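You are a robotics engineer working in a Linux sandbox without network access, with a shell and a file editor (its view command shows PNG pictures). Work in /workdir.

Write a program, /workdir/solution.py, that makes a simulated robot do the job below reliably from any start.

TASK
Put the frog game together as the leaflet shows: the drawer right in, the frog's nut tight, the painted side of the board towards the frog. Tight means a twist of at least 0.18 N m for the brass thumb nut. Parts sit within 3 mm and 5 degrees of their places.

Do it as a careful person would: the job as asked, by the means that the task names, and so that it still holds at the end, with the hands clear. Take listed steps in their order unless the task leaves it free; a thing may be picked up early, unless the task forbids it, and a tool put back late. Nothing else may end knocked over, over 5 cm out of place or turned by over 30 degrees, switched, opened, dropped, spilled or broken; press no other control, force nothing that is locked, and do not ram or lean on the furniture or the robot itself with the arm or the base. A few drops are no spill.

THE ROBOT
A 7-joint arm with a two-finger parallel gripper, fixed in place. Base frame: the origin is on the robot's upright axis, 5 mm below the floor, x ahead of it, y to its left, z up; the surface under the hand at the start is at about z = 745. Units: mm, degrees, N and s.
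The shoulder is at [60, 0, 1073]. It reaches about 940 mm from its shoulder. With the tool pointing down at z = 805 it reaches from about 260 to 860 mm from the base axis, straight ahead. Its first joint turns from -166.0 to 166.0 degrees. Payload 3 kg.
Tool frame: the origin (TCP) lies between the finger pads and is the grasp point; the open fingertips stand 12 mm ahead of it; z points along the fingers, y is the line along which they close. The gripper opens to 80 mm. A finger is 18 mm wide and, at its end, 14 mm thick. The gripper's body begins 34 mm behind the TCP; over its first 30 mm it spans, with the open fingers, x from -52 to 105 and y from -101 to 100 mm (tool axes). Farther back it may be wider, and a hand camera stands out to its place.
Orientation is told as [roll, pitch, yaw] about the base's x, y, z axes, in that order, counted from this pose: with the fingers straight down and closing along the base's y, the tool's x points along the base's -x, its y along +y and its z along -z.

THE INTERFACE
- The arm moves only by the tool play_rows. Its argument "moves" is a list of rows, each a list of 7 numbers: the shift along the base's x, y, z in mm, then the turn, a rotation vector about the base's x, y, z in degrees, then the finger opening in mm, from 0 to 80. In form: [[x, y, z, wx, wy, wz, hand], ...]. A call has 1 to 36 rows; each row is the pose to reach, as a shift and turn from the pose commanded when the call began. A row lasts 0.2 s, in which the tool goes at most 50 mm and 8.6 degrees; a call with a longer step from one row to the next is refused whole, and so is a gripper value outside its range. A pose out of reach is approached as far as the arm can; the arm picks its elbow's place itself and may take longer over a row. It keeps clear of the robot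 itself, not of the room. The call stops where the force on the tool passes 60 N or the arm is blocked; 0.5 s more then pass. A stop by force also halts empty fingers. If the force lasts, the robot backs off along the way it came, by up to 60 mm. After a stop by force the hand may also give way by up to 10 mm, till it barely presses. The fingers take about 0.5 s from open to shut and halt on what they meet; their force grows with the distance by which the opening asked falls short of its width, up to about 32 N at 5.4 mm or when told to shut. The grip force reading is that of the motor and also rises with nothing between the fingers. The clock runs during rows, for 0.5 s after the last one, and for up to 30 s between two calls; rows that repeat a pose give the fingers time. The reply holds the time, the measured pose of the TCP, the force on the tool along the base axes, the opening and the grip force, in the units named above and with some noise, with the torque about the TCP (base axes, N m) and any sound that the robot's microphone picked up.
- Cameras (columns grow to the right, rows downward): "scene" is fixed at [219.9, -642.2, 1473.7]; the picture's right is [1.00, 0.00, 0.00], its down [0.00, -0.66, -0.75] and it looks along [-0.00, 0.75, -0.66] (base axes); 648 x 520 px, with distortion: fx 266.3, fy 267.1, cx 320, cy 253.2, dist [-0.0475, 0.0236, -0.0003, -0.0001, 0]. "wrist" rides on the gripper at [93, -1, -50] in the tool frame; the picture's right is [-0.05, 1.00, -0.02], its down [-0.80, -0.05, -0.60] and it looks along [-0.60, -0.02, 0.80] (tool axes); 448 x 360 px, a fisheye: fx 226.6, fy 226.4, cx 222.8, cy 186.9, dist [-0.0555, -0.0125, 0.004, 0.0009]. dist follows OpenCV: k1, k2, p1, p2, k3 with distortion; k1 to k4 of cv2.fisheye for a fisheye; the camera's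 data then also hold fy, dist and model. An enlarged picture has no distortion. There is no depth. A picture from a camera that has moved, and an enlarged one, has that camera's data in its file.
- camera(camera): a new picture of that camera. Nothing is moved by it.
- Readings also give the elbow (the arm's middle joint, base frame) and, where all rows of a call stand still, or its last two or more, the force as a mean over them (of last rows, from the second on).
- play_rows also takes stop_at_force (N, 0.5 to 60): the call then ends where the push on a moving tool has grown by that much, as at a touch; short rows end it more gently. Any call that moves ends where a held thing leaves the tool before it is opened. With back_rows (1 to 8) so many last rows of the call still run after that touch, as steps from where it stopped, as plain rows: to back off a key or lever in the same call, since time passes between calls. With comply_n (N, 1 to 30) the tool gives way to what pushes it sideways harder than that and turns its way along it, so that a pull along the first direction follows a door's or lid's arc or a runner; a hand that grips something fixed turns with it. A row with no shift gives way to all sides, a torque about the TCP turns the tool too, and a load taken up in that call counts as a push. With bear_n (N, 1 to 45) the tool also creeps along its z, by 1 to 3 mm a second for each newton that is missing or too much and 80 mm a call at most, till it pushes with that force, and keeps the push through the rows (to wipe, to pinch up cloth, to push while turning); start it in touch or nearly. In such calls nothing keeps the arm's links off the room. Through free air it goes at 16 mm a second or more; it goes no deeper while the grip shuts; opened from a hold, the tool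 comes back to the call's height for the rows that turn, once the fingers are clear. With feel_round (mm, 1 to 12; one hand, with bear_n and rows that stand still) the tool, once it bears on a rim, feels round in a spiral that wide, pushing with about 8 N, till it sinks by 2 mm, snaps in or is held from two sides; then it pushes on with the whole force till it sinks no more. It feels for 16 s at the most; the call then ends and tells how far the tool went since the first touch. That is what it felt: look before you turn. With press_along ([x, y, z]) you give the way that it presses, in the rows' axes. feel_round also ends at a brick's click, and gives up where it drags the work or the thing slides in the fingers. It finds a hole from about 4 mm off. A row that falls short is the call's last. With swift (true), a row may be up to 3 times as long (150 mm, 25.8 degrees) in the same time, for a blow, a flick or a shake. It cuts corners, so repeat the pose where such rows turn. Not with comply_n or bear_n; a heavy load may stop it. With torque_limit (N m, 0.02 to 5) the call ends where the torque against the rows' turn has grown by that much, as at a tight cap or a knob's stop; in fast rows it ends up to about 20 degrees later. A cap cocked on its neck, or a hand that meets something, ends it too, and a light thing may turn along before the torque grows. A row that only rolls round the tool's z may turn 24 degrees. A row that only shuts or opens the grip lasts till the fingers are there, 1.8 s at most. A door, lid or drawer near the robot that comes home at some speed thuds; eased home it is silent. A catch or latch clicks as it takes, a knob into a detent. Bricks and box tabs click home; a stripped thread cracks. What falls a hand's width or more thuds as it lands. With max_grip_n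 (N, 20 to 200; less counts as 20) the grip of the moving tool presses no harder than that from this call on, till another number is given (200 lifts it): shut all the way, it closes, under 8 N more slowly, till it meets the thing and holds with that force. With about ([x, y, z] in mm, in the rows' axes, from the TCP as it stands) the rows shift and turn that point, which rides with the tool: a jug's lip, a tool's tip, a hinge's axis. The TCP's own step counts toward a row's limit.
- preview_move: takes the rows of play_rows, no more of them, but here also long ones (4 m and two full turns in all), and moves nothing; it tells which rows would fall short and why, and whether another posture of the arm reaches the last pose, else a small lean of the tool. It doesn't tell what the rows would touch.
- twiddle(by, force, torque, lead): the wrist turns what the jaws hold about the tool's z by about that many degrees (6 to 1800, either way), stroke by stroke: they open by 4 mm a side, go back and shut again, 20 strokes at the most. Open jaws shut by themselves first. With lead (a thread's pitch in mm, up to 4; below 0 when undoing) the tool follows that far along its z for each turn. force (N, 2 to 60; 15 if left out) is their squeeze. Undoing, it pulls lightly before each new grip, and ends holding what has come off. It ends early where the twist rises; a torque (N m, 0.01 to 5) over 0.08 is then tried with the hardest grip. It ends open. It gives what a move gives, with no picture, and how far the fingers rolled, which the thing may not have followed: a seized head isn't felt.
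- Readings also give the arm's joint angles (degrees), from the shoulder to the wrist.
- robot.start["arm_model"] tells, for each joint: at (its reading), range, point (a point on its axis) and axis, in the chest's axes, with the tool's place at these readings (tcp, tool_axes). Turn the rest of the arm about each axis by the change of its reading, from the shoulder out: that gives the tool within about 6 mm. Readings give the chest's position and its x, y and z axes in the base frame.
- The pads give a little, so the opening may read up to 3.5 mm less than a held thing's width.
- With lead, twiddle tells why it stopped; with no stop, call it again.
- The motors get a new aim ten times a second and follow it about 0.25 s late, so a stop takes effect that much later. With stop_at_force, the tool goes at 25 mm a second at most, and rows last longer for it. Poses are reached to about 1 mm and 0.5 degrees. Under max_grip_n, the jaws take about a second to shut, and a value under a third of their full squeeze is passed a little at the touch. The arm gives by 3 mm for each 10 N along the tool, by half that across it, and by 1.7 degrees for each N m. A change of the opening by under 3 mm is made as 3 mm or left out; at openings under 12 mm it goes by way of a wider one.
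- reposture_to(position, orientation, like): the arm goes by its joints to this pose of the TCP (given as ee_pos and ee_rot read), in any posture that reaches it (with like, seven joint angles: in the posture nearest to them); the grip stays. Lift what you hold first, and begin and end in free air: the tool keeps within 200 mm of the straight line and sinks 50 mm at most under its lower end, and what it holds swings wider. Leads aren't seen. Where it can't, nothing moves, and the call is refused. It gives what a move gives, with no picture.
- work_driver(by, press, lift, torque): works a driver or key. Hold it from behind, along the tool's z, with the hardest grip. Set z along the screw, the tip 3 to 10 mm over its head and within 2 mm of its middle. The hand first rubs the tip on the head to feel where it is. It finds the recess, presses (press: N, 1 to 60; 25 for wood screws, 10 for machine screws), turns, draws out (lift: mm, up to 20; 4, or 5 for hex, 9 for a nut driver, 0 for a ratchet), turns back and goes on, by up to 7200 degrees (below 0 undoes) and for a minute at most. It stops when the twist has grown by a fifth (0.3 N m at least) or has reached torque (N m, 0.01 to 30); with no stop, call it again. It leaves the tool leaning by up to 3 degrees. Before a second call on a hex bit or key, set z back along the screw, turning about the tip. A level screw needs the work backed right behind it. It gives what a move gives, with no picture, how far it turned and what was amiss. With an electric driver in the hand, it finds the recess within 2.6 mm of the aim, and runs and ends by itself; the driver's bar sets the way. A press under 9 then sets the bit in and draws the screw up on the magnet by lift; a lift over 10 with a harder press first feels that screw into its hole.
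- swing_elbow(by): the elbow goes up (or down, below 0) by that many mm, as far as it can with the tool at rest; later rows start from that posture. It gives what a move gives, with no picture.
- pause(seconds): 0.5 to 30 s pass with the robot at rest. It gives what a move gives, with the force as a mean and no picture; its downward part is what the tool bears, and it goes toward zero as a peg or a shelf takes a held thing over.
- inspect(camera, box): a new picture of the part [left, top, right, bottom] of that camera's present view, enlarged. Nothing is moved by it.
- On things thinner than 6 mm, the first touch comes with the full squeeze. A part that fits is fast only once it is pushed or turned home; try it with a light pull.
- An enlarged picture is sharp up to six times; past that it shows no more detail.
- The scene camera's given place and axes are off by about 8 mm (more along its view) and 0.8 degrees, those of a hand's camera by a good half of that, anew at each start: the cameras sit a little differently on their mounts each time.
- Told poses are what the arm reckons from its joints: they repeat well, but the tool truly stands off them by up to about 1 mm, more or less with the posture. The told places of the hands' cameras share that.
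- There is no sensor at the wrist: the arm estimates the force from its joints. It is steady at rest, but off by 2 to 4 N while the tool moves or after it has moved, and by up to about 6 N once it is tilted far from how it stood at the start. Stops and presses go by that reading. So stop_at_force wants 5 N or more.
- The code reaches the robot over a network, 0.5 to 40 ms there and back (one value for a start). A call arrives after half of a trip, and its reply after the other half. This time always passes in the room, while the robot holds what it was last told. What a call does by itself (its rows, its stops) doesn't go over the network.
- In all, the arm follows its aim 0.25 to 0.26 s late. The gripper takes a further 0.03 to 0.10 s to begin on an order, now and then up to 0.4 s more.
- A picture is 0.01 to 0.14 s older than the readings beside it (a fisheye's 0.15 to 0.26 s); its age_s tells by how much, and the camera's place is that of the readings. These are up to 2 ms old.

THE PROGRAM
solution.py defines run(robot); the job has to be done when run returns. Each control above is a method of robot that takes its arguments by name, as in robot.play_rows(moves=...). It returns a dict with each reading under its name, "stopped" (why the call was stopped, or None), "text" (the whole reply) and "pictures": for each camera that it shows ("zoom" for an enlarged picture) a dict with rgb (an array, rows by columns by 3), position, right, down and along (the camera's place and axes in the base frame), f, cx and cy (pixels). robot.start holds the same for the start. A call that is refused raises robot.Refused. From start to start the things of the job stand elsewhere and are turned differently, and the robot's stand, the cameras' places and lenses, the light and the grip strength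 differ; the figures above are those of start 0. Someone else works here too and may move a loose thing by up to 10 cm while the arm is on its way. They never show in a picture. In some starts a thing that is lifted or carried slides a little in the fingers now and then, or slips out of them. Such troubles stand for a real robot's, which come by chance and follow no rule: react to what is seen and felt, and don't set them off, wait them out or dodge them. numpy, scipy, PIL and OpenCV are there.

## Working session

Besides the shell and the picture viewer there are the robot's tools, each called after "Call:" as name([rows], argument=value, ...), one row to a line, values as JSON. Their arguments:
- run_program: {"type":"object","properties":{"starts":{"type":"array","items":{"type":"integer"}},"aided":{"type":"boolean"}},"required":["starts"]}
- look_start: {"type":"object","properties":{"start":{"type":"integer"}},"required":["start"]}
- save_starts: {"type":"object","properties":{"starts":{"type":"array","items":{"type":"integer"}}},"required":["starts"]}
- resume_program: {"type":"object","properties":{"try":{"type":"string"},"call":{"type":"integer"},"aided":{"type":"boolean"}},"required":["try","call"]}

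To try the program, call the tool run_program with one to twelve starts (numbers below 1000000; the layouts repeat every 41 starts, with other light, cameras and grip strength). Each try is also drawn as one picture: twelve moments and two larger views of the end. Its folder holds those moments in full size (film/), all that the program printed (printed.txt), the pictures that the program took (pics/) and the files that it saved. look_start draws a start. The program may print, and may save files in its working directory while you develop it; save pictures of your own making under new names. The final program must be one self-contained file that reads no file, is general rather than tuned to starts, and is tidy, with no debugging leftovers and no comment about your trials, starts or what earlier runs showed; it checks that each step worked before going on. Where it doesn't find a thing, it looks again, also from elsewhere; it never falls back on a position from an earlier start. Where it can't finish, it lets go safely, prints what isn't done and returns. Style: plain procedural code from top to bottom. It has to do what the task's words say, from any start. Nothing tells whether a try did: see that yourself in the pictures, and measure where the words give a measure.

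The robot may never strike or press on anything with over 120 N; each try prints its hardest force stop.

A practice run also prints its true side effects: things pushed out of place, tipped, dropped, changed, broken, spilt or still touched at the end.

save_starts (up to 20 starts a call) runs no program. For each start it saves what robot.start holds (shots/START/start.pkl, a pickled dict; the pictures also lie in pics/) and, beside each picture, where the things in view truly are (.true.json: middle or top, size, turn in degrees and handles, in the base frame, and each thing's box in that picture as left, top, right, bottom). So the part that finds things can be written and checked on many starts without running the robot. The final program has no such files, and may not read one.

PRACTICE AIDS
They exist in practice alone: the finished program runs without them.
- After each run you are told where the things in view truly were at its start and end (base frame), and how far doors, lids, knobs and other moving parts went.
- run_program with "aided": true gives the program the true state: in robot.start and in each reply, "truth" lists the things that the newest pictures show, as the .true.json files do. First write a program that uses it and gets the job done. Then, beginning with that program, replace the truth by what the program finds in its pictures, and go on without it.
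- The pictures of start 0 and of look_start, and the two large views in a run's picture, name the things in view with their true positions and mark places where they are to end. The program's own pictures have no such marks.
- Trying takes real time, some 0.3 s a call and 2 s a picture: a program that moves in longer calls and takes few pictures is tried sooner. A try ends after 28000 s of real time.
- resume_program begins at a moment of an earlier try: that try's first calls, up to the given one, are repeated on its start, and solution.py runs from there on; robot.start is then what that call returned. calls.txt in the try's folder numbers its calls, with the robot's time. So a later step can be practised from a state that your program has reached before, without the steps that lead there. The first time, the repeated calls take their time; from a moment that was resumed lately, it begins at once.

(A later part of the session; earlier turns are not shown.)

View /workdir/runs/036_start86/film.png

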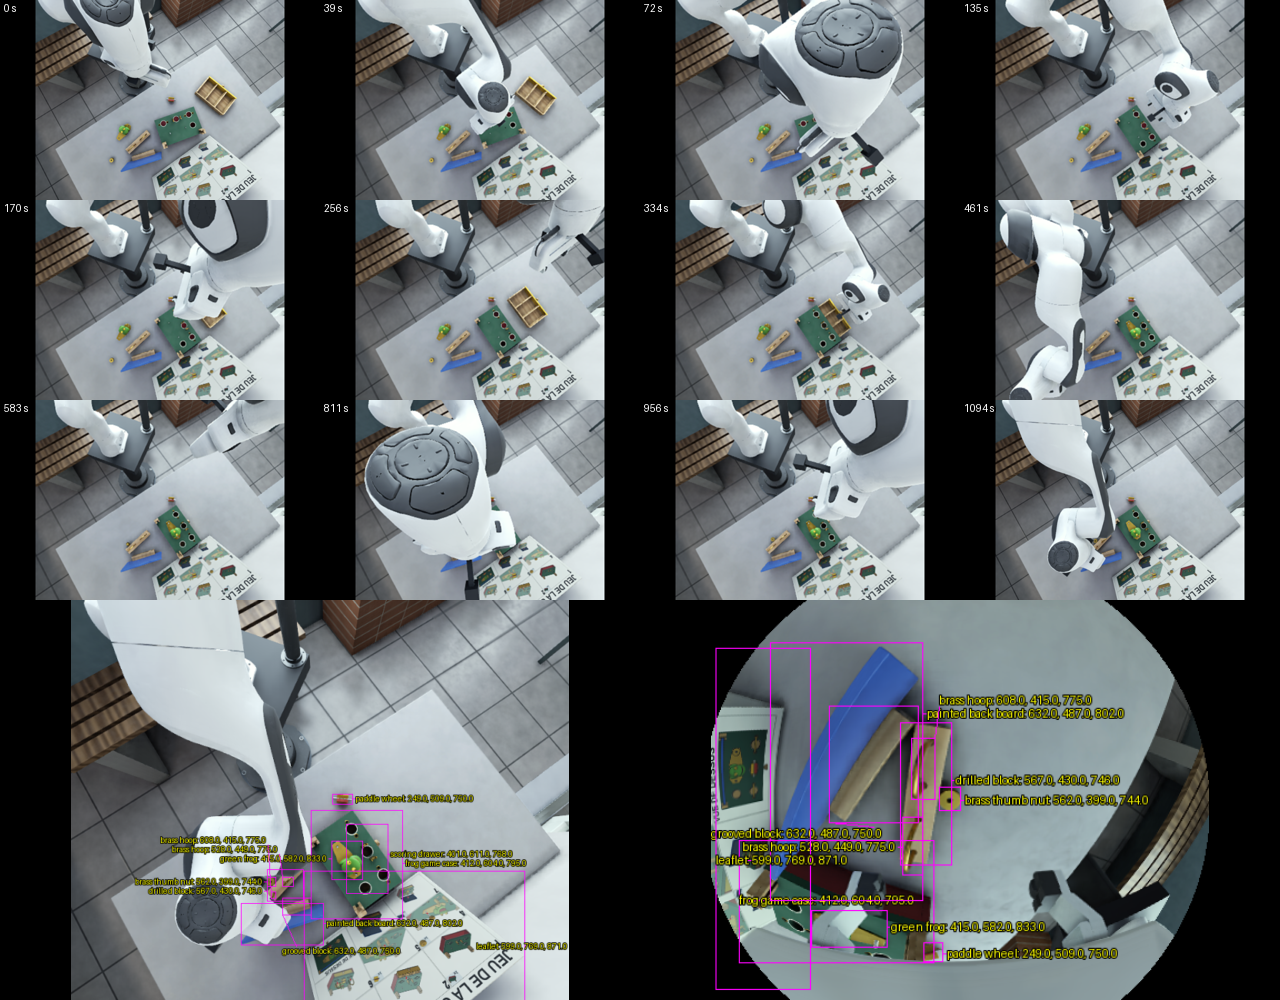

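```bash
cd /workdir && cat src/10_geom.py src/15_shapes.py src/20_motion.py src/25_clear.py
```

```text
"""Put the frog game together: drawer, frog, thumb nut, paddle wheel, hoops, back board.

Poses are 4 x 4 matrices in the base frame (mm). The parts' shapes are given for a
case 250 mm wide; W["k"] is the measured scale of the game at hand.
"""
from contextlib import suppress
from functools import lru_cache
from itertools import combinations, product

import cv2
import numpy as np
from scipy import ndimage
from scipy.spatial import ConvexHull, KDTree
from scipy.spatial.transform import Rotation

# What is known, filled in as the job goes on. "hand" and "gap" are the newest readings and "opening" is the gap
# asked for. "at" has the things' poses, "held" a part's pose in the hand, "mount" the camera's error on its mount.
W = {}
X, Y, Z = np.eye(3)


# ---------------------------------------------------------------- geometry

def shift(x=0.0, y=0.0, z=0.0):
    pose = np.eye(4)
    pose[:3, 3] = x, y, z
    return pose


def turn(x=0.0, y=0.0, z=0.0):
    """The pose of a rotation vector, in degrees."""
    pose = np.eye(4)
    pose[:3, :3] = cv2.Rodrigues(np.radians([x, y, z], dtype=float))[0]
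    return pose


def upright(x, y, z, yaw):
    return shift(x, y, z) @ turn(z=yaw)


def nudged(pose, six):
    """The pose after a shift and a turn in its own axes."""
    return pose @ shift(*six[:3]) @ turn(*six[3:6])


def inverse(pose):
    return np.linalg.inv(pose)


def place(pose, points):
    return np.asarray(points, float) @ pose[:3, :3].T + pose[:3, 3]


def rotvec(pose):
    return Rotation.from_matrix(pose[:3, :3]).as_rotvec(degrees=True)


def heading(v):
    return np.degrees(np.arctan2(v[1], v[0]))


def yaw_of(pose):
    return heading(pose[:3, 0])


def tilt_of(pose):
    return np.degrees(np.arccos(np.clip(pose[2, 2], -1, 1)))


def wrap(angle, low=-180.0):
    return (angle - low) % 360 + low


def unit(v):
    return v / (np.linalg.norm(v, axis=-1, keepdims=True) + 1e-12)


def corners(xs, ys, zs):
    return np.array([[x, y, z] for x in xs for y in ys for z in zs], float)


# ---------------------------------------------------------------- shapes

# A shape is a list of convex solids, each a colour, its corners and their hull.

def solid(colour, points):
    points = np.array(points, float)
    return colour, points, ConvexHull(points)


def block(colour, xs, ys, zs):
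    return solid(colour, corners(xs, ys, zs))


def ring(centre, r, axis=Z, n=24):
    u = unit(np.cross(axis, X if abs(axis[0]) < 0.9 else Y))
    a = np.linspace(0, 2 * np.pi, n, endpoint=False)[:, None]
    return np.array(centre) + r * (np.cos(a) * u + np.sin(a) * np.cross(axis, u))


def rod(colour, a, b, r, n=12):
    axis = unit(np.subtract(b, a, dtype=float))
    return solid(colour, [*ring(a, r, axis, n), *ring(b, r, axis, n)])


def egg(colour, centre, radii, lean=0.0):
    ball = np.vstack([ring(Z * np.sin(a), np.cos(a), n=12) for a in np.linspace(-1.4, 1.4, 7)])
    return solid(colour, place(shift(*centre) @ turn(x=lean), 1.015 * ball * radii))


DECK = 69.0  # the case's frame is the middle of its deck, this high over the table
HOLES = np.array([[-80, -45, 0], [-80, 20, 0], [0, -45, 0], [80, -45, 0]], float)
SIDES = (-1, 1)
WIRE = [(24, 0, 0), *[(24 * np.cos(a), 0, 38 + 24 * np.sin(a)) for a in np.linspace(0, np.pi, 9)],
        (-24, 0, 0)]
SHAPES = {
    "case": [block("red", (-125, 125), (-80, 80), (-66, -14)),
             block("deck", (-125, 125), (-80, 80), (-14, 0)),
             *[rod("white", h, h + 0.05 * Z, 17.95, 32) for h in HOLES],
             *[rod("hole", h, h + 0.1 * Z, 15.85, 32) for h in HOLES],
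             *[block("wood", (100 * s, 122 * s), (55.5, 79.5), (0, 50)) for s in SIDES],
             *[block("any", (19 * s, 23.5 * s), (-53.8, -36.2), (0, 35)) for s in SIDES]],
    "drawer": [block("wood", (-112, 112), (-54.5, 75.5), (0, 4)),
               *[block("wood", (x - 3, x + 3), (-54.5, 75.5), (0, 41)) for x in (-109, -37.5, 37.5, 109)],
               block("wood", (-109, 109), (75.5, 81.5), (0, 41)),
               block("yellow", (-112, 112), (-62.5, -54.5), (2, 44.5)),
               rod("wood", (0, -80.3, 22), (0, -72.8, 22), 10)],
    "frog": [solid("brass", [(x, y * s, z) for x, y in ((-40.5, 12), (-24, 24), (24, 24), (74.5, 12))
                             for s in SIDES for z in (0, 4)]),
             *[rod("hole", (x, 0, 3.95), (x, 0, 4.05), 3.5, 16) for x in (-33, 62)],
             egg("green", (0, 5, 19), (18, 19, 16)),
             egg("green", (0, -17, 30), (19, 18, 7), 10),
             egg("green", (0, -9, 45), (19.5, 19, 7), -44),
             *[egg("green", (17 * s, 7, 15), (6.7, 16, 10)) for s in SIDES],
             *[egg("green", (14 * s, -16, 19), (4.5, 4.5, 15)) for s in SIDES],
             *[egg("any", (11 * s, -3, 53), (5.5, 5.5, 5.5)) for s in SIDES]],
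    "nut": [rod("brass", (0, 0, 4), (0, 0, 14), 12.05, 32), rod("any", (0, 0, 0), (0, 0, 4), 8),
            *[rod("hole", (0, 0, z - 0.05), (0, 0, z + 0.05), 3.3, 16) for z in (0, 14)]],
    "wheel": [*[solid(colour, place(turn(x=a), corners((-18, 18), (2.5, 17), (-1.3, 1.3))))
                for colour, a in (("yellow", 45), ("red", 135), ("yellow", 225), ("red", 315))],
              rod("any", (-31, 0, 0), (31, 0, 0), 3)],
    "hoop": [rod("brass", a, b, 2.9) for a, b in zip(WIRE, WIRE[1:])],
    "board": [block("blue", (-108, 108), (-4, 4), (0, 120))],
    "groove": [block("wood", (-70, 70), (5 * s, 30 * s), (0, 26)) for s in SIDES],
    "drilled": [block("wood", (-85, 85), (-18, 18), (0, 18))],
    "leaflet": [solid("white", [(200 * s, y, z) for s in SIDES for y, z in ((0, 0), (178, 256), (190, 0))]),
                block("any", (-900, 900), (200, 260), (0, 700))],  # with the wall behind it
}
SHAPES.update(knob=SHAPES["drawer"][-1:], bore=SHAPES["nut"][-1:])


def kind_of(name):
    return name.split()[-1]


def shape_of(name):
    return SHAPES[kind_of(name)]


def points_of(name, pose):
    return place(pose, np.vstack([points for _, points, _ in shape_of(name)]) * W["k"])


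@lru_cache
def hand_shape(gap):
    """The hand in its own frame: z runs up the fingers, the camera is at -x. It sees the first five solids."""
    shape = [block("any", (-22, 22), (-101, 101), (34, 100))]
    for s in SIDES:
        y = s * (gap / 2 + np.array([0, 14.5, 8, 12, 26.5]))
        shape.append(block("any", (-9.3, 9.3), y[:2], (-12.2, 6)))
        shape.append(solid("any", [*corners((-9.3, 9.3), y[1:3], [6]), *corners((-10.5, 10.5), y[3:], (23, 36))]))
    return shape + [block("any", (-32, 32), (-101, 101), (55, 100)), block("any", (22, 52), (-16, 16), (45, 100)),
                    block("any", (-118, -76), (-16, 16), (42, 110)), rod("any", 100 * Z, 280 * Z, 62)]


# ---------------------------------------------------------------- moving the arm

SHOULDER = np.array([60.0, 0.0, 1073.0])


def call(control, **arguments):
    """Use a control of the robot and keep its readings."""
    reply = getattr(W["robot"], control)(**arguments)
    if "ee_pos" in reply:
        W["hand"] = shift(*reply["ee_pos"])
        W["hand"][:3, :3] = Rotation.from_euler("xyz", reply["ee_rot"], degrees=True).as_matrix()
        W["gap"] = reply["finger_gap"]
        W["joints"], W["force"], W["torque"] = reply["joint angles"], np.array(reply["wrist_force"]), np.array(reply["wrist_torque"])  # DEV
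    return reply


def bearing(point):
    return heading(point[:2] - SHOULDER[:2])


def radius(point):
    return np.linalg.norm(point[:2] - SHOULDER[:2])


def polar(angle, distance, z):
    return np.array([*(SHOULDER + distance * turn(z=angle)[:3, 0])[:2], z])


def wrist_for(pose):
    """For a pose of the hand: how far the wrist is from the shoulder, how far it twists and how far it bends."""
    flange, up = place(pose, [0, 0, 207]), pose[:3, 2]
    forearm = homeward = unit((SHOULDER - flange) * [1, 1, 0])
    for _ in range(4):
        across = forearm - up * (forearm @ up)
        side = np.copysign(1, across @ homeward)
        slack = max(0, 0.45 - np.linalg.norm(across))  # with the wrist nearly straight, the elbow swings instead
        inward = unit(side * across + slack * unit(homeward - up * (homeward @ up)))
        line = SHOULDER - flange - 88 * inward
        stretch, line = np.linalg.norm(line), unit(line)
        bend = np.arccos(min((stretch ** 2 + 393 ** 2 - 327 ** 2) / (2 * stretch * 393), 1)) + 0.21
        forearm = np.cos(bend) * line + np.sin(bend) * unit(Z - line * line[2])
    return stretch, wrap(-heading(-inward @ pose[:3, :3]), -135), side * np.degrees(np.arccos(min(forearm @ up, 1)))


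def turn_of(pose):
    """The hand's turn about the upright, counted from its bearing."""
    return wrap(heading([pose[0, 0] + pose[1, 1], pose[1, 0] - pose[0, 1]]) - bearing(pose[:3, 3]), -135)


def strain(pose):
    """0 for a pose that the arm takes with ease, 1 at its limits, more beyond them."""
    (stretch, twist, bend), plain = wrist_for(pose), turn_of(pose)
    twist = max(abs(plain - 45), abs(wrap(twist, plain - 180) - 45))
    return max(0, (stretch - 685) / 30, (290 - stretch) / 60, (twist - 125) / 30, (5 - bend) / 33)


def between(a, b, step, step_turn):
    """Evenly spaced poses on the straight way from a to b."""
    way, spin = b[:3, 3] - a[:3, 3], rotvec(b @ inverse(a))
    n = int(max(np.linalg.norm(way) / step, np.linalg.norm(spin) / step_turn)) + 1
    return [shift(*(a[:3, 3] + way * t)) @ turn(*(spin * t)) @ shift(*-a[:3, 3]) @ a
            for t in np.arange(1, n + 1) / n]


def play(rows, **options):
    moves = [[*map(float, row), float(np.clip(W["opening"], 0, 80))] for row in rows]
    return call("play_rows", moves=moves, **options)["stopped"]


def move(*poses, step=40.0, step_turn=7.5, **options):
    """Go through the poses in straight lines. Returns why the arm stopped early, or None."""
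    path = [W["hand"]]
    for pose in poses:
        path += between(path[-1], pose, step, step_turn)
    for first in range(1, len(path), 36):
        start = path[first - 1]
        rows = [[*(p[:3, 3] - start[:3, 3]), *rotvec(p @ inverse(start))] for p in path[first:first + 36]]
        stopped = play(rows, **options)
        if stopped:
            return stopped
    return None


def feel(*poses, force=10.0, step=5.0):
    """Go slowly, and stop at a touch."""
    return move(*poses, step=step, step_turn=0.6 * step, stop_at_force=force)


def off_by(a, b):
    return np.linalg.norm(a[:3, 3] - b[:3, 3]), np.linalg.norm(rotvec(a @ inverse(b)))


def near(a, b, distance, angle):
    return np.less(off_by(a, b), (distance, angle)).all()


def settle(pose):
    """Go to a pose close by, and take out what the joints' friction leaves of the way."""
    move(pose, step=5, step_turn=3)
    for _ in range(3):
        if near(W["hand"], pose, 0.45, 0.35):
            break
        play([0.7 * np.r_[pose[:3, 3] - W["hand"][:3, 3], rotvec(pose @ inverse(W["hand"]))]])


def fingers(opening):
    W["opening"] = opening
    play([np.zeros(6)] * 2)


def arc(a, b, height, pull=0.0):
    """A way from a up to the height, round the robot (pull mm nearer to it) and down to b."""
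    def polar_form(pose):
        away, twist = bearing(pose[:3, 3]), turn_of(pose)
        lean = rotvec(turn(z=-away) @ pose @ turn(z=-twist))
        return np.r_[away, radius(pose[:3, 3]), max(pose[2, 3], height), twist, lean]

    start, end, path = polar_form(a), polar_form(b), []
    change = np.abs(end - start)
    spin = abs(end[0] + end[3] - start[0] - start[3]) + np.linalg.norm(change[4:])
    n = int(max((change[0] * 13 + change[1] + change[2] + 3 * pull) / 38, spin / 7)) + 1
    for away, distance, z, twist, *lean in np.linspace(start, end, n + 1):
        distance -= pull * np.sin(np.pi * len(path) / n)
        pose = upright(*polar(away, distance, z), away) @ turn(*lean) @ turn(z=twist)
        path.append(shift(*(-max(0, wrist_for(pose)[0] - 715) * turn(z=away)[:3, 0])) @ pose)
    return path + [b]


# ---------------------------------------------------------------- keeping clear

ROOMY = 20.0  # gaps are measured up to this width


@lru_cache
def body(what):
    """For a thing's name, or the hand's finger gap: its shape, points along its edges and its bounds."""
    shape = shape_of(what) if isinstance(what, str) else hand_shape(what)
    skin = np.vstack([np.linspace(a, b, int(np.linalg.norm(b - a) / 6) + 2) for _, points, hull in shape
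                      for face in hull.simplices for a, b in combinations(points[face], 2)])
    skin = skin[np.unique(skin.round(), axis=0, return_index=True)[1]]
    return shape, skin, (skin.max(0) + skin.min(0)) / 2, np.ptp(skin, axis=0) / 2 + ROOMY


def gap_between(a, pose_a, b, pose_b):
    """The gap between two bodies; below zero where they overlap."""
    pair = [(*body(what), pose @ np.diag([W["k"] if isinstance(what, str) else 1] * 3 + [1]))
            for what, pose in ((a, pose_a), (b, pose_b))]
    (*_, middle_a, half_a, pose_a), (*_, middle_b, half_b, pose_b) = pair
    gap, apart = ROOMY, np.linalg.norm(place(pose_a, middle_a) - place(pose_b, middle_b))
    if apart < np.linalg.norm(half_a) + np.linalg.norm(half_b):
        for (shape, _, middle, half, pose), (_, skin, _, _, other) in (pair, pair[::-1]):
            points = place(inverse(pose) @ other, skin)
            points = points[(np.abs(points - middle) < half).all(1)]
            for _, _, hull in shape if len(points) else []:
                gap = min(gap, (points @ hull.equations[:, :3].T + hull.equations[:, 3]).max(1).min())
    return gap


def all_but(*names):
    return {name: pose for name, pose in W["at"].items() if name not in names}


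def gaps_round(what, pose, things):
    """The gaps between a body and each of the things."""
    return np.array([ROOMY, *(gap_between(what, pose, name, at) for name, at in things.items())])


def lowest(pose):
    """The height of the lowest point of the hand at a pose, with what it holds."""
    points = [place(pose, body(80)[1])] + [points_of(name, pose @ held) for name, held in W["held"].items()]
    return np.vstack(points)[:, 2].min()


def over_table(pose, gap):
    return place(pose, body(round(gap))[1])[:, 2].min() > W["table"] + 0.5


def trouble(pose, gap, things):
    """How awkward a pose of the hand is: near the arm's limits or near things. Infinite if it won't do."""
    effort = max(strain(pose), strain(shift(z=150) @ pose) - 0.3 if tilt_of(pose) > 22 else 0)
    if effort > 1 or not over_table(pose, gap):
        return np.inf
    gaps = gaps_round(round(gap), pose, things)
    failures = sum(near(pose, other, 10, 9) for other in W["failed poses"])
    return 6 * effort ** 2 + 30 * failures + np.sum(12 / gaps - 12 / ROOMY) if gaps.min() > 0.8 else np.inf


def aloft(pose):
    """The pose, raised till the hand and its load pass over all but the leaflet."""
    top = max([W["table"] + 128 * W["k"], *(points_of(name, at)[:, 2].max()
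                                            for name, at in all_but("leaflet").items())])
    return shift(z=max(0, top + 25 - lowest(pose))) @ pose


def travel(goal):
    """Go up, over the things and down to a pose. Returns why the arm stopped early, or None."""
    height = max(aloft(shift(z=-500) @ pose)[2, 3] for pose in (W["hand"], goal))
    load = [(80, np.eye(4)), *W["held"].items()]
    for more, pull in product((0, 60, 120, 180), (0, 70, 140)):
        path = arc(W["hand"], goal, height + more, pull)
        if all(gaps_round(what, pose @ held, W["at"]).min() > 15 for pose in path[:-1] for what, held in load):
            break
    stopped = move(*path)
    if not stopped and not near(W["hand"], goal, 6, 3): log("SHORT", six(goal), off_by(W["hand"], goal), wrist_for(goal), W["joints"])  # DEV
    return stopped
```

```bash
cd /workdir && cat src/30_pictures.py src/40_survey.py
```

```text
# ---------------------------------------------------------------- pictures

def project(pic, points, eye=None):
    eye = pic["eye"] if eye is None else eye
    d = (np.asarray(points, float) - eye[:3, 3]) @ eye[:3, :3]
    if pic.get("model") == "fisheye":
        r = np.hypot(d[..., 0], d[..., 1]) + 1e-9
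        t = np.minimum(np.arctan2(r, d[..., 2]), 1.5)
        gain = t * np.polyval([*pic["dist"][3::-1], 1], t * t) / r
    else:
        gain = 1 / np.maximum(d[..., 2], 1.0)
    return np.stack([pic["cx"] + pic["f"] * d[..., 0] * gain,
                     pic["cy"] + pic.get("fy", pic["f"]) * d[..., 1] * gain], -1)


def sample(image, pixels):
    rows = np.clip(pixels, -9, 9999).astype(np.float32).reshape(-1, *pixels.shape[-2:])
    return cv2.remap(image, rows, None, cv2.INTER_LINEAR).reshape(pixels.shape[:-1] + image.shape[2:])


def seen_at(pic, colour, points):
    """How much the points look like the colour, and whether they are in clear view."""
    pixels = project(pic, points)
    return sample(pic["like"][colour], pixels), sample(pic["clear"], pixels) > 0.99


def fill(image, pixels, value):
    outline = cv2.convexHull((np.clip(pixels, -3e4, 3e4) * 16).astype(np.int32))
    cv2.fillConvexPoly(image, outline, value, shift=4)


def spread(points):
    """The points and more between them, since the lens bends straight edges."""
    return np.linspace(points[:, None], points[None], 7).reshape(-1, 3)


def ramp(value, none, full):
    return np.clip((value - none) / (full - none), 0, 1)


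def likenesses(image):
    """For each colour of the game, how much each pixel looks like it."""
    hue, rich, bright = cv2.split(cv2.cvtColor(cv2.GaussianBlur(image, (0, 0), 0.6) / 255, cv2.COLOR_RGB2HSV))

    def near(centre, width, least):
        return (ramp(np.abs(wrap(hue - centre)), width + 5, width - 3) * ramp(rich, least - 0.06, least + 0.06)
                * ramp(bright, 0.06, 0.14))

    warm = near(47, 26, 0.19)
    golden = ramp((hue - 37) / 12 + (rich - 0.53) / 0.2, -0.3, 0.6)
    return {"deck": near(162, 24, 0.2), "green": near(103, 24, 0.27), "blue": near(222, 18, 0.4),
            "pale blue": near(226, 20, 0.18), "red": near(6, 17, 0.36), "wood": warm * (1 - 0.5 * golden),
            "brass": warm * (0.7 + 0.3 * golden), "yellow": warm * (0.5 + 0.5 * golden),
            "white": ramp(rich, 0.32, 0.18) * ramp(bright, 0.25, 0.45), "hole": ramp(bright, 0.36, 0.16),
            "gaudy": ramp(rich, 0.15, 0.27) * ramp(bright, 0.06, 0.14), "light": np.log(bright + 0.03),
            "any": 0 * hue}


def developed(pic):
    """Add the camera's pose, a colour-balanced image and the part that the hand leaves clear."""
    pic = dict(pic, hand=W["hand"], told=shift(*pic["position"]))
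    pic["told"][:3, :3] = Rotation.from_matrix(np.array([pic["right"], pic["down"], pic["along"]]).T).as_matrix()
    pic["eye"] = nudged(pic["told"], W["mount"])
    image = pic["rgb"].astype(np.float32)
    cast = "wide cast" if pic.get("model") == "fisheye" else "zoom cast"
    if cast not in W:
        top, low = image.max(2), image.min(2)
        grey = image[(low > 0.65 * top) & (top > 50) & (top < 245)]
        W[cast] = np.median(grey / grey.mean(1, keepdims=True), 0)
    pic["image"] = image / W[cast]
    pic["like"] = likenesses(pic["image"])
    clear = np.ones(image.shape[:2], np.float32)
    for _, points, _ in hand_shape(round(W["gap"]))[:5]:
        fill(clear, project(pic, place(W["hand"], spread(points))), 0)
    if pic.get("model") == "fisheye":
        rows, columns = np.indices(clear.shape)
        clear[np.hypot(columns - pic["cx"], rows - pic["cy"]) > 0.94 * pic["f"]] = 0
    pic["clear"] = cv2.erode(clear, np.ones((5, 5)))
    return pic


def wide():
    call("pause", seconds=0.5)
    W["wide"] = developed(call("camera", camera="wrist")["pictures"]["wrist"])
    return W["wide"]


def eye_in_hand():
    return nudged(inverse(W["wide"]["hand"]) @ W["wide"]["told"], W["mount"])


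def enlarged(points):
    """An enlarged wrist picture that takes in the points, as far as they are in view."""
    size = np.array(W["wide"]["rgb"].shape[1::-1], float)
    pixels = project(W["wide"], points, W["hand"] @ eye_in_hand())
    low = np.clip(pixels.min(0), [30, 5], size - [70, 45])
    high = np.clip(pixels.max(0), low + 40, size - [30, 5])
    call("pause", seconds=0.5)
    return developed(call("inspect", camera="wrist", box=[*map(float, (*low, *high))])["pictures"]["zoom"])


def viewpoint(target, distance, yaw, slant):
    """The hand's pose from which the camera looks at the target, slant degrees off straight down."""
    eye = eye_in_hand()
    hand = turn(z=yaw) @ turn(y=np.degrees(np.arctan2(eye[0, 2], -eye[2, 2])) - slant)
    return shift(*(target - place(hand @ eye, [0, 0, distance]))) @ hand


def level_grid(centre, count, cell):
    """A level grid of points, count cells each way from the centre: columns along x, rows along y."""
    steps = np.arange(-count, count + 1) * cell
    return centre + np.stack([*np.meshgrid(steps, steps), np.zeros((len(steps),) * 2)], -1)


def without(pic, things):
    """The picture with these things blanked out."""
    clear = np.ones_like(pic["clear"])
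    for name, pose in things.items():
        for _, points, _ in shape_of(name)[:1 if name == "leaflet" else None]:
            fill(clear, project(pic, place(pose, spread(points) * W["k"])), 0)
    return dict(pic, clear=pic["clear"] * cv2.erode(clear, np.ones((3, 3))))


def without_load(pic):
    return without(pic, {name: pic["hand"] @ held for name, held in W["held"].items()})


# ---------------------------------------------------------------- fitting shapes to pictures

def first_hits(shape, eye, points):
    """The colour that each ray from the eye through a point meets first, and at what share of the way."""
    nearest, colours = np.full(len(points), np.inf), np.full(len(points), "any", object)
    for colour, _, hull in shape:
        rate = (points - eye) @ hull.equations[:, :3].T
        share = -(hull.equations @ [*eye, 1]) / np.where(rate == 0, 1e-12, rate)
        enter = np.where(rate < 0, share, 0).max(1)
        hit = (enter < np.where(rate >= 0, share, np.inf).min(1)) & (enter < nearest)
        nearest[hit], colours[hit] = enter[hit], colour
    return colours, nearest


def outline_of(pic, name, pose):
    """Samples of the thing's visible outlines in its own frame: points, outward directions
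    and the colours inside and outside."""
    shape, eye = shape_of(name), place(inverse(pose), pic["eye"][:3, 3]) / W["k"]
    spacing = np.ptp(points_of(name, np.eye(4)), axis=0).max() / 60 + 1
    points, outward, own = [], [], []
    for colour, vertices, hull in shape:
        facing = hull.equations @ [*eye, 1] > 0
        for face, corner in np.argwhere(facing[:, None] & ~facing[hull.neighbors] & (colour != "any")):
            a, b = vertices[np.delete(hull.simplices[face], corner)]
            n = int(np.linalg.norm(b - a) / spacing + {"hole": 1.0, "green": 0.0, "blue": 8.0}.get(colour, 0.6))
            if n:
                out = unit(np.cross(b - a, a - eye))
                points += list(a + (np.arange(n)[:, None] + 0.5) / n * (b - a))
                outward += [out * np.sign(out @ (a - vertices.mean(0)))] * n
                own += [colour] * n
    points, outward, own = np.reshape(points, (-1, 3)), np.reshape(outward, (-1, 3)), np.array(own, object)
    inside, inside_at = first_hits(shape, eye, points - 0.3 * outward)
    outside, outside_at = first_hits(shape, eye, points + 0.9 * outward)
    seen = (inside == own) & (inside_at > 0.95) & (outside != own) & (outside_at > 0.97)
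    return points[seen] * W["k"], outward[seen], own[seen], outside[seen]


def find_edges(pic, outline, pose, reach):
    """Seek the outline's edges within reach (mm). Returns the points whose edge was found,
    the edges' pixels and normals, and how many points were in view."""
    points, outward, own, outside = outline
    if reach < 2:  # the frog's body is known only roughly
        points, outward, own, outside = (column[own != "green"] for column in outline)
    at = project(pic, place(pose, points))
    if not len(points):
        return points, at, at, 0
    across = np.cross(outward, unit(points - place(inverse(pose), pic["eye"][:3, 3])))
    along = unit(project(pic, place(pose, points + 0.1 * across)) - at)
    normal = np.stack([-along[:, 1], along[:, 0]], 1)
    rate = 10 * np.sum(normal * (project(pic, place(pose, points + 0.1 * outward)) - at), 1)
    normal *= np.sign(rate)[:, None]
    span = np.clip(reach * np.median(np.abs(rate)), 1.5, 60) + 3
    steps = np.arange(-span, span, 0.5)
    pixels = at[:, None] + steps[:, None] * normal[:, None]
    likeness = np.zeros(pixels.shape[:2])
    for colour in {*own, *outside}:
        likeness += sample(pic["like"][colour], pixels) * (1.0 * (own == colour) - (outside == colour))[:, None]
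    drop = (ndimage.maximum_filter1d(likeness, 7, axis=1, origin=3)
            - ndimage.minimum_filter1d(likeness, 7, axis=1, origin=-3))
    slope = ndimage.gaussian_filter1d(sample(pic["image"], pixels), 1.6, axis=1, order=1, mode="nearest")
    slope = 2 * np.linalg.norm(slope - 0.5 * slope.mean(2, keepdims=True), axis=2)
    clear = ndimage.minimum_filter1d(sample(pic["clear"], pixels) > 0.99, 7, axis=1)
    crest = (slope == ndimage.maximum_filter1d(slope, 3, axis=1)) & clear & (np.abs(steps) < span - 2.9)
    score = crest * np.sqrt(slope) * ramp(drop, 0.15, 0.7) * (1 - 0.5 * (steps / span) ** 2)
    best, rows = np.clip(np.argmax(score, 1), 1, len(steps) - 2), np.arange(len(at))
    before, peak, after = (slope[rows, best + i] for i in (-1, 0, 1))
    offset = steps[best] + 0.25 * np.clip((after - before) / (2 * peak - before - after + 1e-9), -1, 1)
    found = score[rows, best] > 0.4
    return points[found], (at + offset[:, None] * normal)[found], normal[found], clear[:, len(steps) // 2].sum()


def edge_misses(pic, edges, pose, eye=None, scale=1.0):
    """How many pixels each found edge lies off the outline."""
    points, pixels, normal, _ = edges
    return np.sum((project(pic, place(pose, points * scale), eye) - pixels) * normal, 1)


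def solve(misses, values, slack, noise):
    """Robust least squares for values that should stay within about slack of zero."""
    for _ in range(6):
        miss = misses(values)
        rates = np.stack([(misses(values + 0.01 * e) - miss) / 0.01 for e in np.eye(len(values))], 1)
        weight = 0.3 / (noise ** 2 + miss ** 2)
        normal = rates.T @ (rates * weight[:, None]) + np.diag(1 / np.square(slack))
        values = values - np.linalg.solve(normal, rates.T @ (weight * miss) + values / np.square(slack))
    return values


def fit(pics, name, pose, slack, reaches, pivot=None):
    """Fit a thing's outline to pictures. slack: how far it may lie off along and about the pivot's axes,
    else the base's. Returns the pose and the share of the outline that the pictures bear out."""
    def varied(six):
        return nudged(pivot, six) @ inverse(pivot) @ pose

    def misses(six):
        return np.concatenate([edge_misses(p, e, varied(six)) for p, e in zip(pics, edges)])

    values, pivot = np.zeros(6), shift(*pose[:3, 3]) if pivot is None else pivot
    sharpness = pics[0]["f"] / max(place(inverse(pics[0]["eye"]), pose[:3, 3])[2], 60)
    for reach in reaches:
        edges = [find_edges(p, outline_of(p, name, varied(values)), varied(values), reach) for p in pics]
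        values = solve(misses, values, slack, max(0.6, 0.3 * reach * sharpness))
    borne_out = np.sum(np.abs(misses(values)) < max(1.2, 0.6 * sharpness))
    return varied(values), borne_out / max(sum(e[3] for e in edges), 25)


def match(pics, name, rest, centre, window, yaws):
    """Slide and turn a thing's coloured silhouette over pictures, round a centre. rest is its pose
    at x = y = yaw = 0. Returns the best score, 1 at most, and its pose."""
    points = points_of(name, rest)
    middle = (points.min(0) + points.max(0)) / 2
    rest, size = shift(*-middle[:2]) @ rest, np.linalg.norm(np.ptp(points, axis=0))
    cell = size / 110 + 0.5
    n, m = int(0.72 * size / cell) + 8, int(window / cell) + 1
    centre = np.array([centre[0], centre[1], middle[2]])
    shape = [(colour, vertices) for colour, vertices, _ in shape_of(name)
             if colour != "hole" or np.ptp(vertices[:, 0]) > 10]
    colours = sorted({colour for colour, _ in shape} - {"any"})
    scores = np.zeros((len(yaws), 2 * m + 1, 2 * m + 1))
    for pic in pics:
        pixels = project(pic, level_grid(centre, n + m, cell))
        clear = sample(pic["clear"], pixels)
        like = [sample(pic["like"][colour], pixels) for colour in colours]
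        around = np.max([v for v, colour in zip(like, colours) if colour not in ("white", "hole")], 0) * clear
        eye = pic["eye"][:3, 3] - centre
        blur = 2 * np.linalg.norm(eye) / pic["f"] / cell
        for i, yaw in enumerate(yaws):
            pose = turn(z=yaw) @ shift(z=-middle[2]) @ rest
            solids = [(colour, place(pose, vertices * W["k"])) for colour, vertices in shape]
            drawn = np.zeros((2 * n + 1, 2 * n + 1), np.uint8)
            for colour, v in sorted(solids, key=lambda s: s[1][:, 2].max()):
                flat = eye[:2] + (v[:, :2] - eye[:2]) * eye[2] / np.maximum(eye[2] - v[:, 2:], 1)
                fill(drawn, flat / cell + n, 99 if colour == "any" else colours.index(colour) + 1)
            masks = [np.float32(drawn == j + 1) for j in range(len(colours))]
            weights = np.array([mask.sum() + 1e-6 for mask in masks]) ** 0.5
            for mask, v, weight in zip(masks, like, weights):
                scores[i] += cv2.matchTemplate((2 * v - 1) * clear, mask, cv2.TM_CCORR) / weight / weights.sum()
            band = np.float32(np.abs(cv2.distanceTransform(np.uint8(drawn == 0), cv2.DIST_L2, 3) - blur - 3) <= 2)
            scores[i] -= cv2.matchTemplate(around, band, cv2.TM_CCORR) / (band.sum() + 1)
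    i, row, column = np.unravel_index(np.argmax(scores), scores.shape)
    x, y = centre[0] + (column - m) * cell, centre[1] + (row - m) * cell
    return scores.max() / len(pics), upright(x, y, 0, yaws[i]) @ rest, (x, y), yaws[i]


def search(pics, name, rests, centre, window):
    """The best match of a thing near a centre, in any of its ways to rest and turned any way."""
    yaws = np.arange(0, 180, 3) if name == "board" else np.arange(0, 360, 10)  # the board may show as a thin line
    rough = [(*match(pics, name, rest, centre, window, yaws), rest) for rest in rests]
    _, _, centre, yaw, rest = max(rough, key=lambda found: found[0])
    return match(pics, name, rest, centre, 12, yaw + np.arange(-8, 9, 2))[:2]


# ---------------------------------------------------------------- finding the things

COLOURS = {"case": "deck", "board": "blue", "drawer": "wood", "frog": "green", "drilled": "wood",
           "wheel": "red", "nut": "brass", "hoop": "brass"}
STANDS_AT = {"case": DECK, "board": 6, "wheel": 13}  # heights of the things' frames over the table
< truncated lines 285-297 >
... to rest on the table, the usual one first, as poses at x = y = yaw = 0."""
    usual = shift(z=W["table"] + STANDS_AT.get(name, 0) * W["k"])
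    return [usual] + [resting(name, turn(*tumble)) for tumble in TUMBLED.get(kind_of(name), [])]


def spot(pics, name, rests):
    """Seek a thing all over the table. Returns its pose, or None."""
    pics, cell = [without(pic, all_but(name)) for pic in pics], 4
    points = points_of(name, rests[0])
    grid = level_grid([*SHOULDER[:2], points[:, 2].mean()], 250, cell)
    like, clear = np.moveaxis([seen_at(pic, COLOURS[kind_of(name)], grid) for pic in pics], 1, 0)
    votes = (like * clear).sum(0) / (clear.sum(0) + 1)
    blur = np.ptp(points[:, 0]) / 6 / cell
    votes = cv2.GaussianBlur(votes, (0, 0), blur) - cv2.GaussianBlur(votes, (0, 0), 4 * blur)
    votes *= overhang(grid) < 150 if "top" in W else np.abs(np.linalg.norm(grid - grid[250, 250], axis=2) - 620) < 380
    peaks = (votes == ndimage.maximum_filter(votes, int(5 * blur) + 3)) & (votes > 0.15 * votes.max())
    score, pose = {"case": -1, "board": -0.1, "drawer": 0.25}.get(name, 0.08), None
    for tried, peak in enumerate(grid[peaks][np.argsort(-votes[peaks])[:10]]):
        if tried >= 4 and score > 0.25:
            break
        nearest = sorted(pics, key=lambda pic: np.linalg.norm(pic["eye"][:3, 3] - peak)
                         / (seen_at(pic, "any", level_grid(peak, 3, blur * cell))[1].mean() + 0.01))[:3]
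        found = search(nearest, name, rests, peak, 15 + 2 * blur * cell)
        if found[0] > score:
            (score, pose), best = found, nearest
    W["score"] = score  # DEV
    return None if pose is None else fit(best, name, pose, FLAT, (8, 4, 2))[0]


def brighter(pics, light, dark, most):
    """How much brighter the first points look than the second."""
    total = 0
    for pic in pics:
        (a, clear_a), (b, clear_b) = seen_at(pic, "light", light), seen_at(pic, "light", dark)
        total = total + np.clip(a - b, -most, most) * clear_a * clear_b
    return total


def find_leaflet(pics):
    """The middle of the leaflet's foot, from the edges of the bright sheet. The pose holds its size too."""
    pics = [without(dict(pic, eye=nudged(pic["told"], W["mount"])), all_but("leaflet")) for pic in pics]
    case = W["at"]["case"][:3, 3]
    frames = [upright(*case[:2], W["table"], bearing(case) - 90 + a) for a in np.arange(-36, 36.1, 1.5)]
    grid = corners(np.arange(-480, 481, 15), np.arange(40, 520, 4), [0]).reshape(65, -1, 3)
    scores, greys = [], [dict(pic, clear=pic["clear"] * (pic["like"]["gaudy"] < 0.9)) for pic in pics]
    for frame in frames:
        edge = brighter(greys, place(frame, grid + 5 * Y), place(frame, grid - 5 * Y), 0.25)
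        printed = sum(np.prod(seen_at(pic, "gaudy", place(frame, grid + 70 * Y)), 0) for pic in pics)
        scores.append(ndimage.uniform_filter1d(edge, 27, axis=0, mode="constant")
                      * ramp(cv2.blur(printed, (20, 27)), 0, 0.3))
    W["leaf scores"] = np.array(scores) if "robot" not in W else 0  # DEV
    i, column, row = np.unravel_index(np.argmax(scores), np.shape(scores))
    frame, xs = frames[i] @ shift(*grid[column, row]), np.arange(130, 320, 2)
    sheet, sides = frame @ turn(x=55), corners(xs, np.arange(10, 240, 10), [0]).reshape(len(xs), -1, 3)
    left, right = (xs[np.argmax(ndimage.gaussian_filter1d(brighter(
        pics, place(sheet, (sides - 6 * X) * [s, 1, 1]), place(sheet, (sides + 6 * X) * [s, 1, 1]), 0.25).sum(1), 2))]
        for s in SIDES)
    return frame @ shift((right - left) / 2) @ np.diag([(left + right) / 400 / W["k"]] * 3 + [1])


def find_table_top(pics):
    """A frame on the table's near edge, and in it the bounds of the part that surely is table."""
    pics, case = [without(pic, W["at"]) for pic in pics], W["at"]["case"][:3, 3]
    things = np.vstack([points_of(name, pose) for name, pose in all_but("leaflet").items()])
    frames = [upright(*case[:2], W["table"], bearing(case) - 90 + a) for a in np.arange(-30, 30.1, 0.5)]
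    frames = [frame @ shift(y=place(inverse(frame), things)[:, 1].min()) for frame in frames]
    grid = corners(np.arange(-450, 451, 10), np.arange(-200, 20, 2), [0]).reshape(91, -1, 3)
    sides = [(place(frame, grid + 3 * Y), place(frame, grid - 3 * Y)) for frame in frames]
    scores = [sum(np.abs(cv2.blur(brighter([pic], *both, 0.08), (1, 7))) for pic in pics).sum(0) for both in sides]
    i, row = np.unravel_index(np.argmax(scores), np.shape(scores))
    W["edge scores"] = np.array(scores)  # DEV
    frame = frames[i] @ shift(y=grid[0, row, 1])
    things = place(inverse(frame), [*things, W["at"]["leaflet"][:3, 3]])[:, :2]
    return frame, np.array([things[:, 0].min() - 10, 0]), things.max(0) + 10


def find_seam(pic, side):
    """The edges where a finger's white meets its black pad, in the hand's frame."""
    points = np.vstack([corners([-9.2], [49.2 * side], np.linspace(-7, 5, 12)),
                        corners(np.linspace(-7.7, 7.7, 12), [49.2 * side], [5.9])])
    shifts = corners([0], np.arange(-14, 14, 0.4), np.arange(-14, 14, 0.4))
    light, dark = (place(pic["hand"], points + shifts[:, None] + y * side * Y) for y in (0.8, -0.8))
    best = shifts[np.argmax(brighter([pic], light, dark, 1).sum(1))]
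    outline = points, np.tile(-side * Y, (24, 1)), np.full(24, "light", object), np.full(24, "any", object)
    return find_edges(pic, outline, pic["hand"] @ shift(*best), 1)


def calibrate(seams, pics, reaches):
    """Fit the camera's mount, the case's pose and the game's size to the fingers' seams and views of the case."""
    def eye(values, i):
        return nudged(pics[i]["told"], values[:6] + values[11 + 6 * i:17 + 6 * i])

    def misses(values):
        pose, scale = start @ upright(*values[6:10]), (1 + values[10] / 250) / W["k"]
        return np.concatenate([edge_misses(p, e, p["hand"], nudged(p["told"], values[:6])) / 3 for p, e in seams]
                              + [edge_misses(pics[i], e, pose, eye(values, i), scale) for i, e in enumerate(edges)])

    start = upright(*W["at"]["case"][:3, 3], yaw_of(W["at"]["case"]))
    values = np.r_[W["mount"], np.zeros(4), 250 * (W["k"] - 1), np.zeros(6 * len(pics))]
    slack = [4] * 3 + [0.4] * 3 + [20] * 5 + ([0.3] * 3 + [0.04] * 3) * len(pics)
    for reach in reaches:
        views, case = [dict(pic, eye=eye(values, i)) for i, pic in enumerate(pics)], W["at"]["case"]
        edges = [find_edges(pic, outline_of(pic, "case", case), case, reach) for pic in views]
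        values = solve(misses, values, slack, max(0.5, reach / 3))
        W["mount"], W["at"]["case"], W["k"] = values[:6], start @ upright(*values[6:10]), 1 + values[10] / 250
    W["table"] = W["at"]["case"][2, 3] - DECK * W["k"]
    return np.sum(np.abs(misses(values)) < 1.2) / (sum(e[3] for e in edges) + 48)


def paint_in_front(pics, board):
    """Above zero if the pictures show that the board's front (-y) is the painted side, below if it isn't."""
    vote = 0
    for pic, side in product(pics, SIDES):
        face = place(board, corners(np.linspace(-45, 45, 15), [4 * side], np.linspace(60, 105, 10)) * W["k"])
        facing = side * unit(pic["eye"][:3, 3] - face.mean(0)) @ board[:3, 1]
        blue, clear = seen_at(pic, "blue", face)
        vote += side * max(0, facing - 0.15) * np.mean((blue - 0.85) * clear)
    return vote


def find_parts(pics, names):
    """Find things that stand on the table in their usual way."""
    at, k = W["at"], W["k"]
    for name in names:
        pose = spot(pics, name, rests_of(name)[:1])
        if pose is None:
            continue
        at[name] = pose
        W.setdefault("scores", {})[name] = round(W["score"], 2)  # DEV
        if name == "board":
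            W["scores"]["paint"] = round(paint_in_front(pics, pose), 2)  # DEV
            at["board"] = pose @ turn(z=0 if paint_in_front(pics, pose) > 0 else 180)
            at["groove"] = fit(pics, "groove", pose @ shift(z=-6 * k), (8, 8, 0.1, 0.05, 0.05, 0.5), (12, 6, 3))[0]
        if name == "drilled":
            if abs(wrap(yaw_of(pose) - W.setdefault("rack yaw", yaw_of(pose)))) > 90:
                at["drilled"] = pose @ turn(z=180)
            for hoop, side in W["racked"].items():
                at[hoop] = fit(pics, "hoop", at["drilled"] @ shift(45 * k * side, 0, 6 * k), FLAT, (3, 2))[0]


def look_from(target, distance, yaws, slant):
    """Take the camera to the handiest of these views of a target, or as near to it as there is room."""
    poses = [shift(*(-back * turn(z=bearing(target))[:3, 0])) @ aloft(viewpoint(target, distance, yaw, slant))
             for back in range(0, 200, 30) for yaw in yaws]
    return travel(min(poses, key=lambda pose: max(3, trouble(pose, 80, W["at"]))))


def overview():
    """Enlarged pictures of the whole table, from its near and from its far side, each time from other places."""
    pics, W["opening"] = [], 0 if W["held"] else 80
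    aside, askew, distance = [(0, 0, 630), (9, 25, 660), (-9, -25, 600)][W["overviews"] % 3]
    W["overviews"] += 1
    for twist, side in ((0, -1), (0, 0), (0, 1), (180, 1), (180, 0), (180, -1)):
        away = W["middle"] + 32 * side + aside
        look_from(polar(away, distance, W["table"]), 500, [away + twist + askew, away + twist], 14)
        pics.append(without_load(enlarged(place(W["hand"] @ eye_in_hand(), ring(100 * Z, 68)))))
        dump(pics[-1], "ov")  # DEV
    return pics


def find_case(seams):
    """Look round for the case. Returns wide pictures of it and its neighbours, or None."""
    first = bearing(W["hand"][:3, 3])
    for away in first + np.array([0, 40, -40, 80, -80]):
        look_from(polar(np.clip(away, -130, 130), 620, W["table"]), 500, [away], 14)
        case = spot([wide()], "case", rests_of("case"))
        if case is None:
            continue
        pics, table, W["at"]["case"] = [], W["table"], case
        for away in bearing(case[:3, 3]) + np.array([-24, 0, 24]):
            look_from(polar(away, 640, table), 500, [away], 14)
            pics.append(wide())
            dump(pics[-1], "sv")  # DEV
        W["at"]["case"] = search(pics, "case", rests_of("case"), case[:3, 3], 50)[1]
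        if calibrate(seams, pics, (16, 12, 8, 4, 2)) > 0.6:
            return pics
        W.update(at={}, k=1.0, table=table)
    return None


def survey():
    """Calibrate the hand's camera on the case, and find the leaflet and the parts."""
    move(shift(z=max(0, 1130 - W["hand"][2, 3])) @ W["hand"])
    wide()
    enlarged(place(W["hand"] @ eye_in_hand(), ring(100 * Z, 68)))  # mostly grey, which gives the colour cast
    seams = []
    for side in SIDES:
        pic = enlarged(place(W["hand"], corners([-9], (28 * side, 70 * side), (-14, 22))))
        pic["clear"][:] = 1
        seams.append((pic, find_seam(pic, side)))
        dump(pic, "seam")  # DEV
    pics = find_case(seams)
    if pics is None:
        return False
    case, close = W["at"]["case"], []
    W["middle"] = bearing(case[:3, 3])
    W["at"]["leaflet"] = find_leaflet(pics)
    for twist, slant, distance in ((0, 15, 340), (85, 35, 250), (0, 45, 230), (-75, 35, 250)):
        look_from(case[:3, 3], distance, [W["middle"] + twist], slant)
        close.append(enlarged(place(case, corners((-130, 130), (-85, 85), [0]) * W["k"])))
        dump(close[-1], "cal")  # DEV
    if calibrate(seams, close, (8, 4, 2, 1.2, 1)) < 0.55:
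        return False
    views = overview()
    W["at"]["leaflet"] = find_leaflet(pics + views)
    find_parts(views, ON_TABLE)
    W["top"] = find_table_top(views)
    return True


def overhang(points):
    """How far points lie outside the known part of the table."""
    frame, low, high = W["top"]
    points = place(inverse(frame), points)[..., :2]
    return np.maximum(low - points, points - high).max(-1)


def around(name, pose, margin):
    return (points_of(name, pose)[:, None] + margin * corners(SIDES, SIDES, (-0.5, 0.5))).reshape(-1, 3)


def note(name, pose):
    """Keep a thing's new pose. What is in the case goes with it."""
    if name == "case":
        for part in W["seated"]:
            W["at"][part] = pose @ inverse(W["at"]["case"]) @ W["at"][part]
    W["at"][name] = pose


def look(name):
    """Measure a thing anew from where the hand is. False if it isn't where it was."""
    pic = without_load(enlarged(around(name, W["at"][name], 15)))
    slack = np.add(FLAT, [0, 0, 0.3 * (name == "case"), 0, 0, 0])
    pose, quality = max((fit([pic], name, W["at"][name], slack, reaches)
                         for reaches in ((3, 1.5, 1), (14, 8, 4, 2, 1.2, 1))), key=lambda found: found[1])
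    dump(pic, "look_" + name, (name, pose), old=W["at"][name], quality=quality)  # DEV
    found = quality > (0.2 if kind_of(name) == "hoop" else 0.4)  # its legs hardly show against wood
    if found:
        note(name, pose)
    return found


def see_how_it_lies(name, guess):
    """Look closely, from three sides, at where a part may have tumbled. True if it is made out there."""
    pics, middle = [], points_of(name, guess).mean(0)
    for twist in (-70, 30, 130):
        look_from(middle, 230, bearing(middle) + twist + np.array([0, 30, -30]), 25)
        pics.append(enlarged(around(name, guess, 25)))
    bare = [without(pic, all_but(name)) for pic in pics]
    starts = [*(search(bare, name, [rest], middle, 30)[1] for rest in rests_of(name)), guess]
    fits = [fit(pics, name, start, (10, 10, 5, 10, 10, 10), (8, 4, 2, 2, 1.2)) for start in starts]
    level = fit(pics, name, starts[0], FLAT, (8, 4, 2, 2, 1.2))
    pose, quality = max((level[0], 1.15 * level[1]), *fits, key=lambda found: found[1])
    for i, pic in enumerate(pics): dump(pic, f"lies{i}_{name}", (name, pose))  # DEV
    log("lies", name, np.array([q for _, q in fits]), six(pose), tilt_of(pose))  # DEV
    if quality > 0.35:
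        W["at"][name] = pose
    return quality > 0.35


def find_again():
    """Look over the table for whatever isn't seated or held, since something has been moved or has fallen."""
    pics = overview()
    case = search(pics, "case", rests_of("case"), W["at"]["case"][:3, 3], 130)[1]
    case, quality = fit(pics, "case", case, FLAT, (8, 4, 2))
    log("again", six(inverse(W["at"]["case"]) @ case), quality)  # DEV
    if quality > 0.4:
        note("case", case)
    sought = [name for name in ON_TABLE if name not in (*W["seated"], *W["held"], *W["fallen"])]
    before = {name: W["at"].pop(name) for name in (*sought, *W["racked"], *["groove"] * ("board" in sought))
              if name in W["at"]}
    find_parts(pics, sought)
    W["at"].update({**before, **W["at"]})
    for name in W["fallen"]:
        pose = spot(pics, name, rests_of(name))
        log("fallen", name, W["score"])  # DEV
        if not any(guess is not None and see_how_it_lies(name, guess) for guess in (pose, W["at"][name])):
            W["at"][name] = W["at"]["case"] @ seats_of(name)[0]  # the next go checks whether it stayed behind there
```

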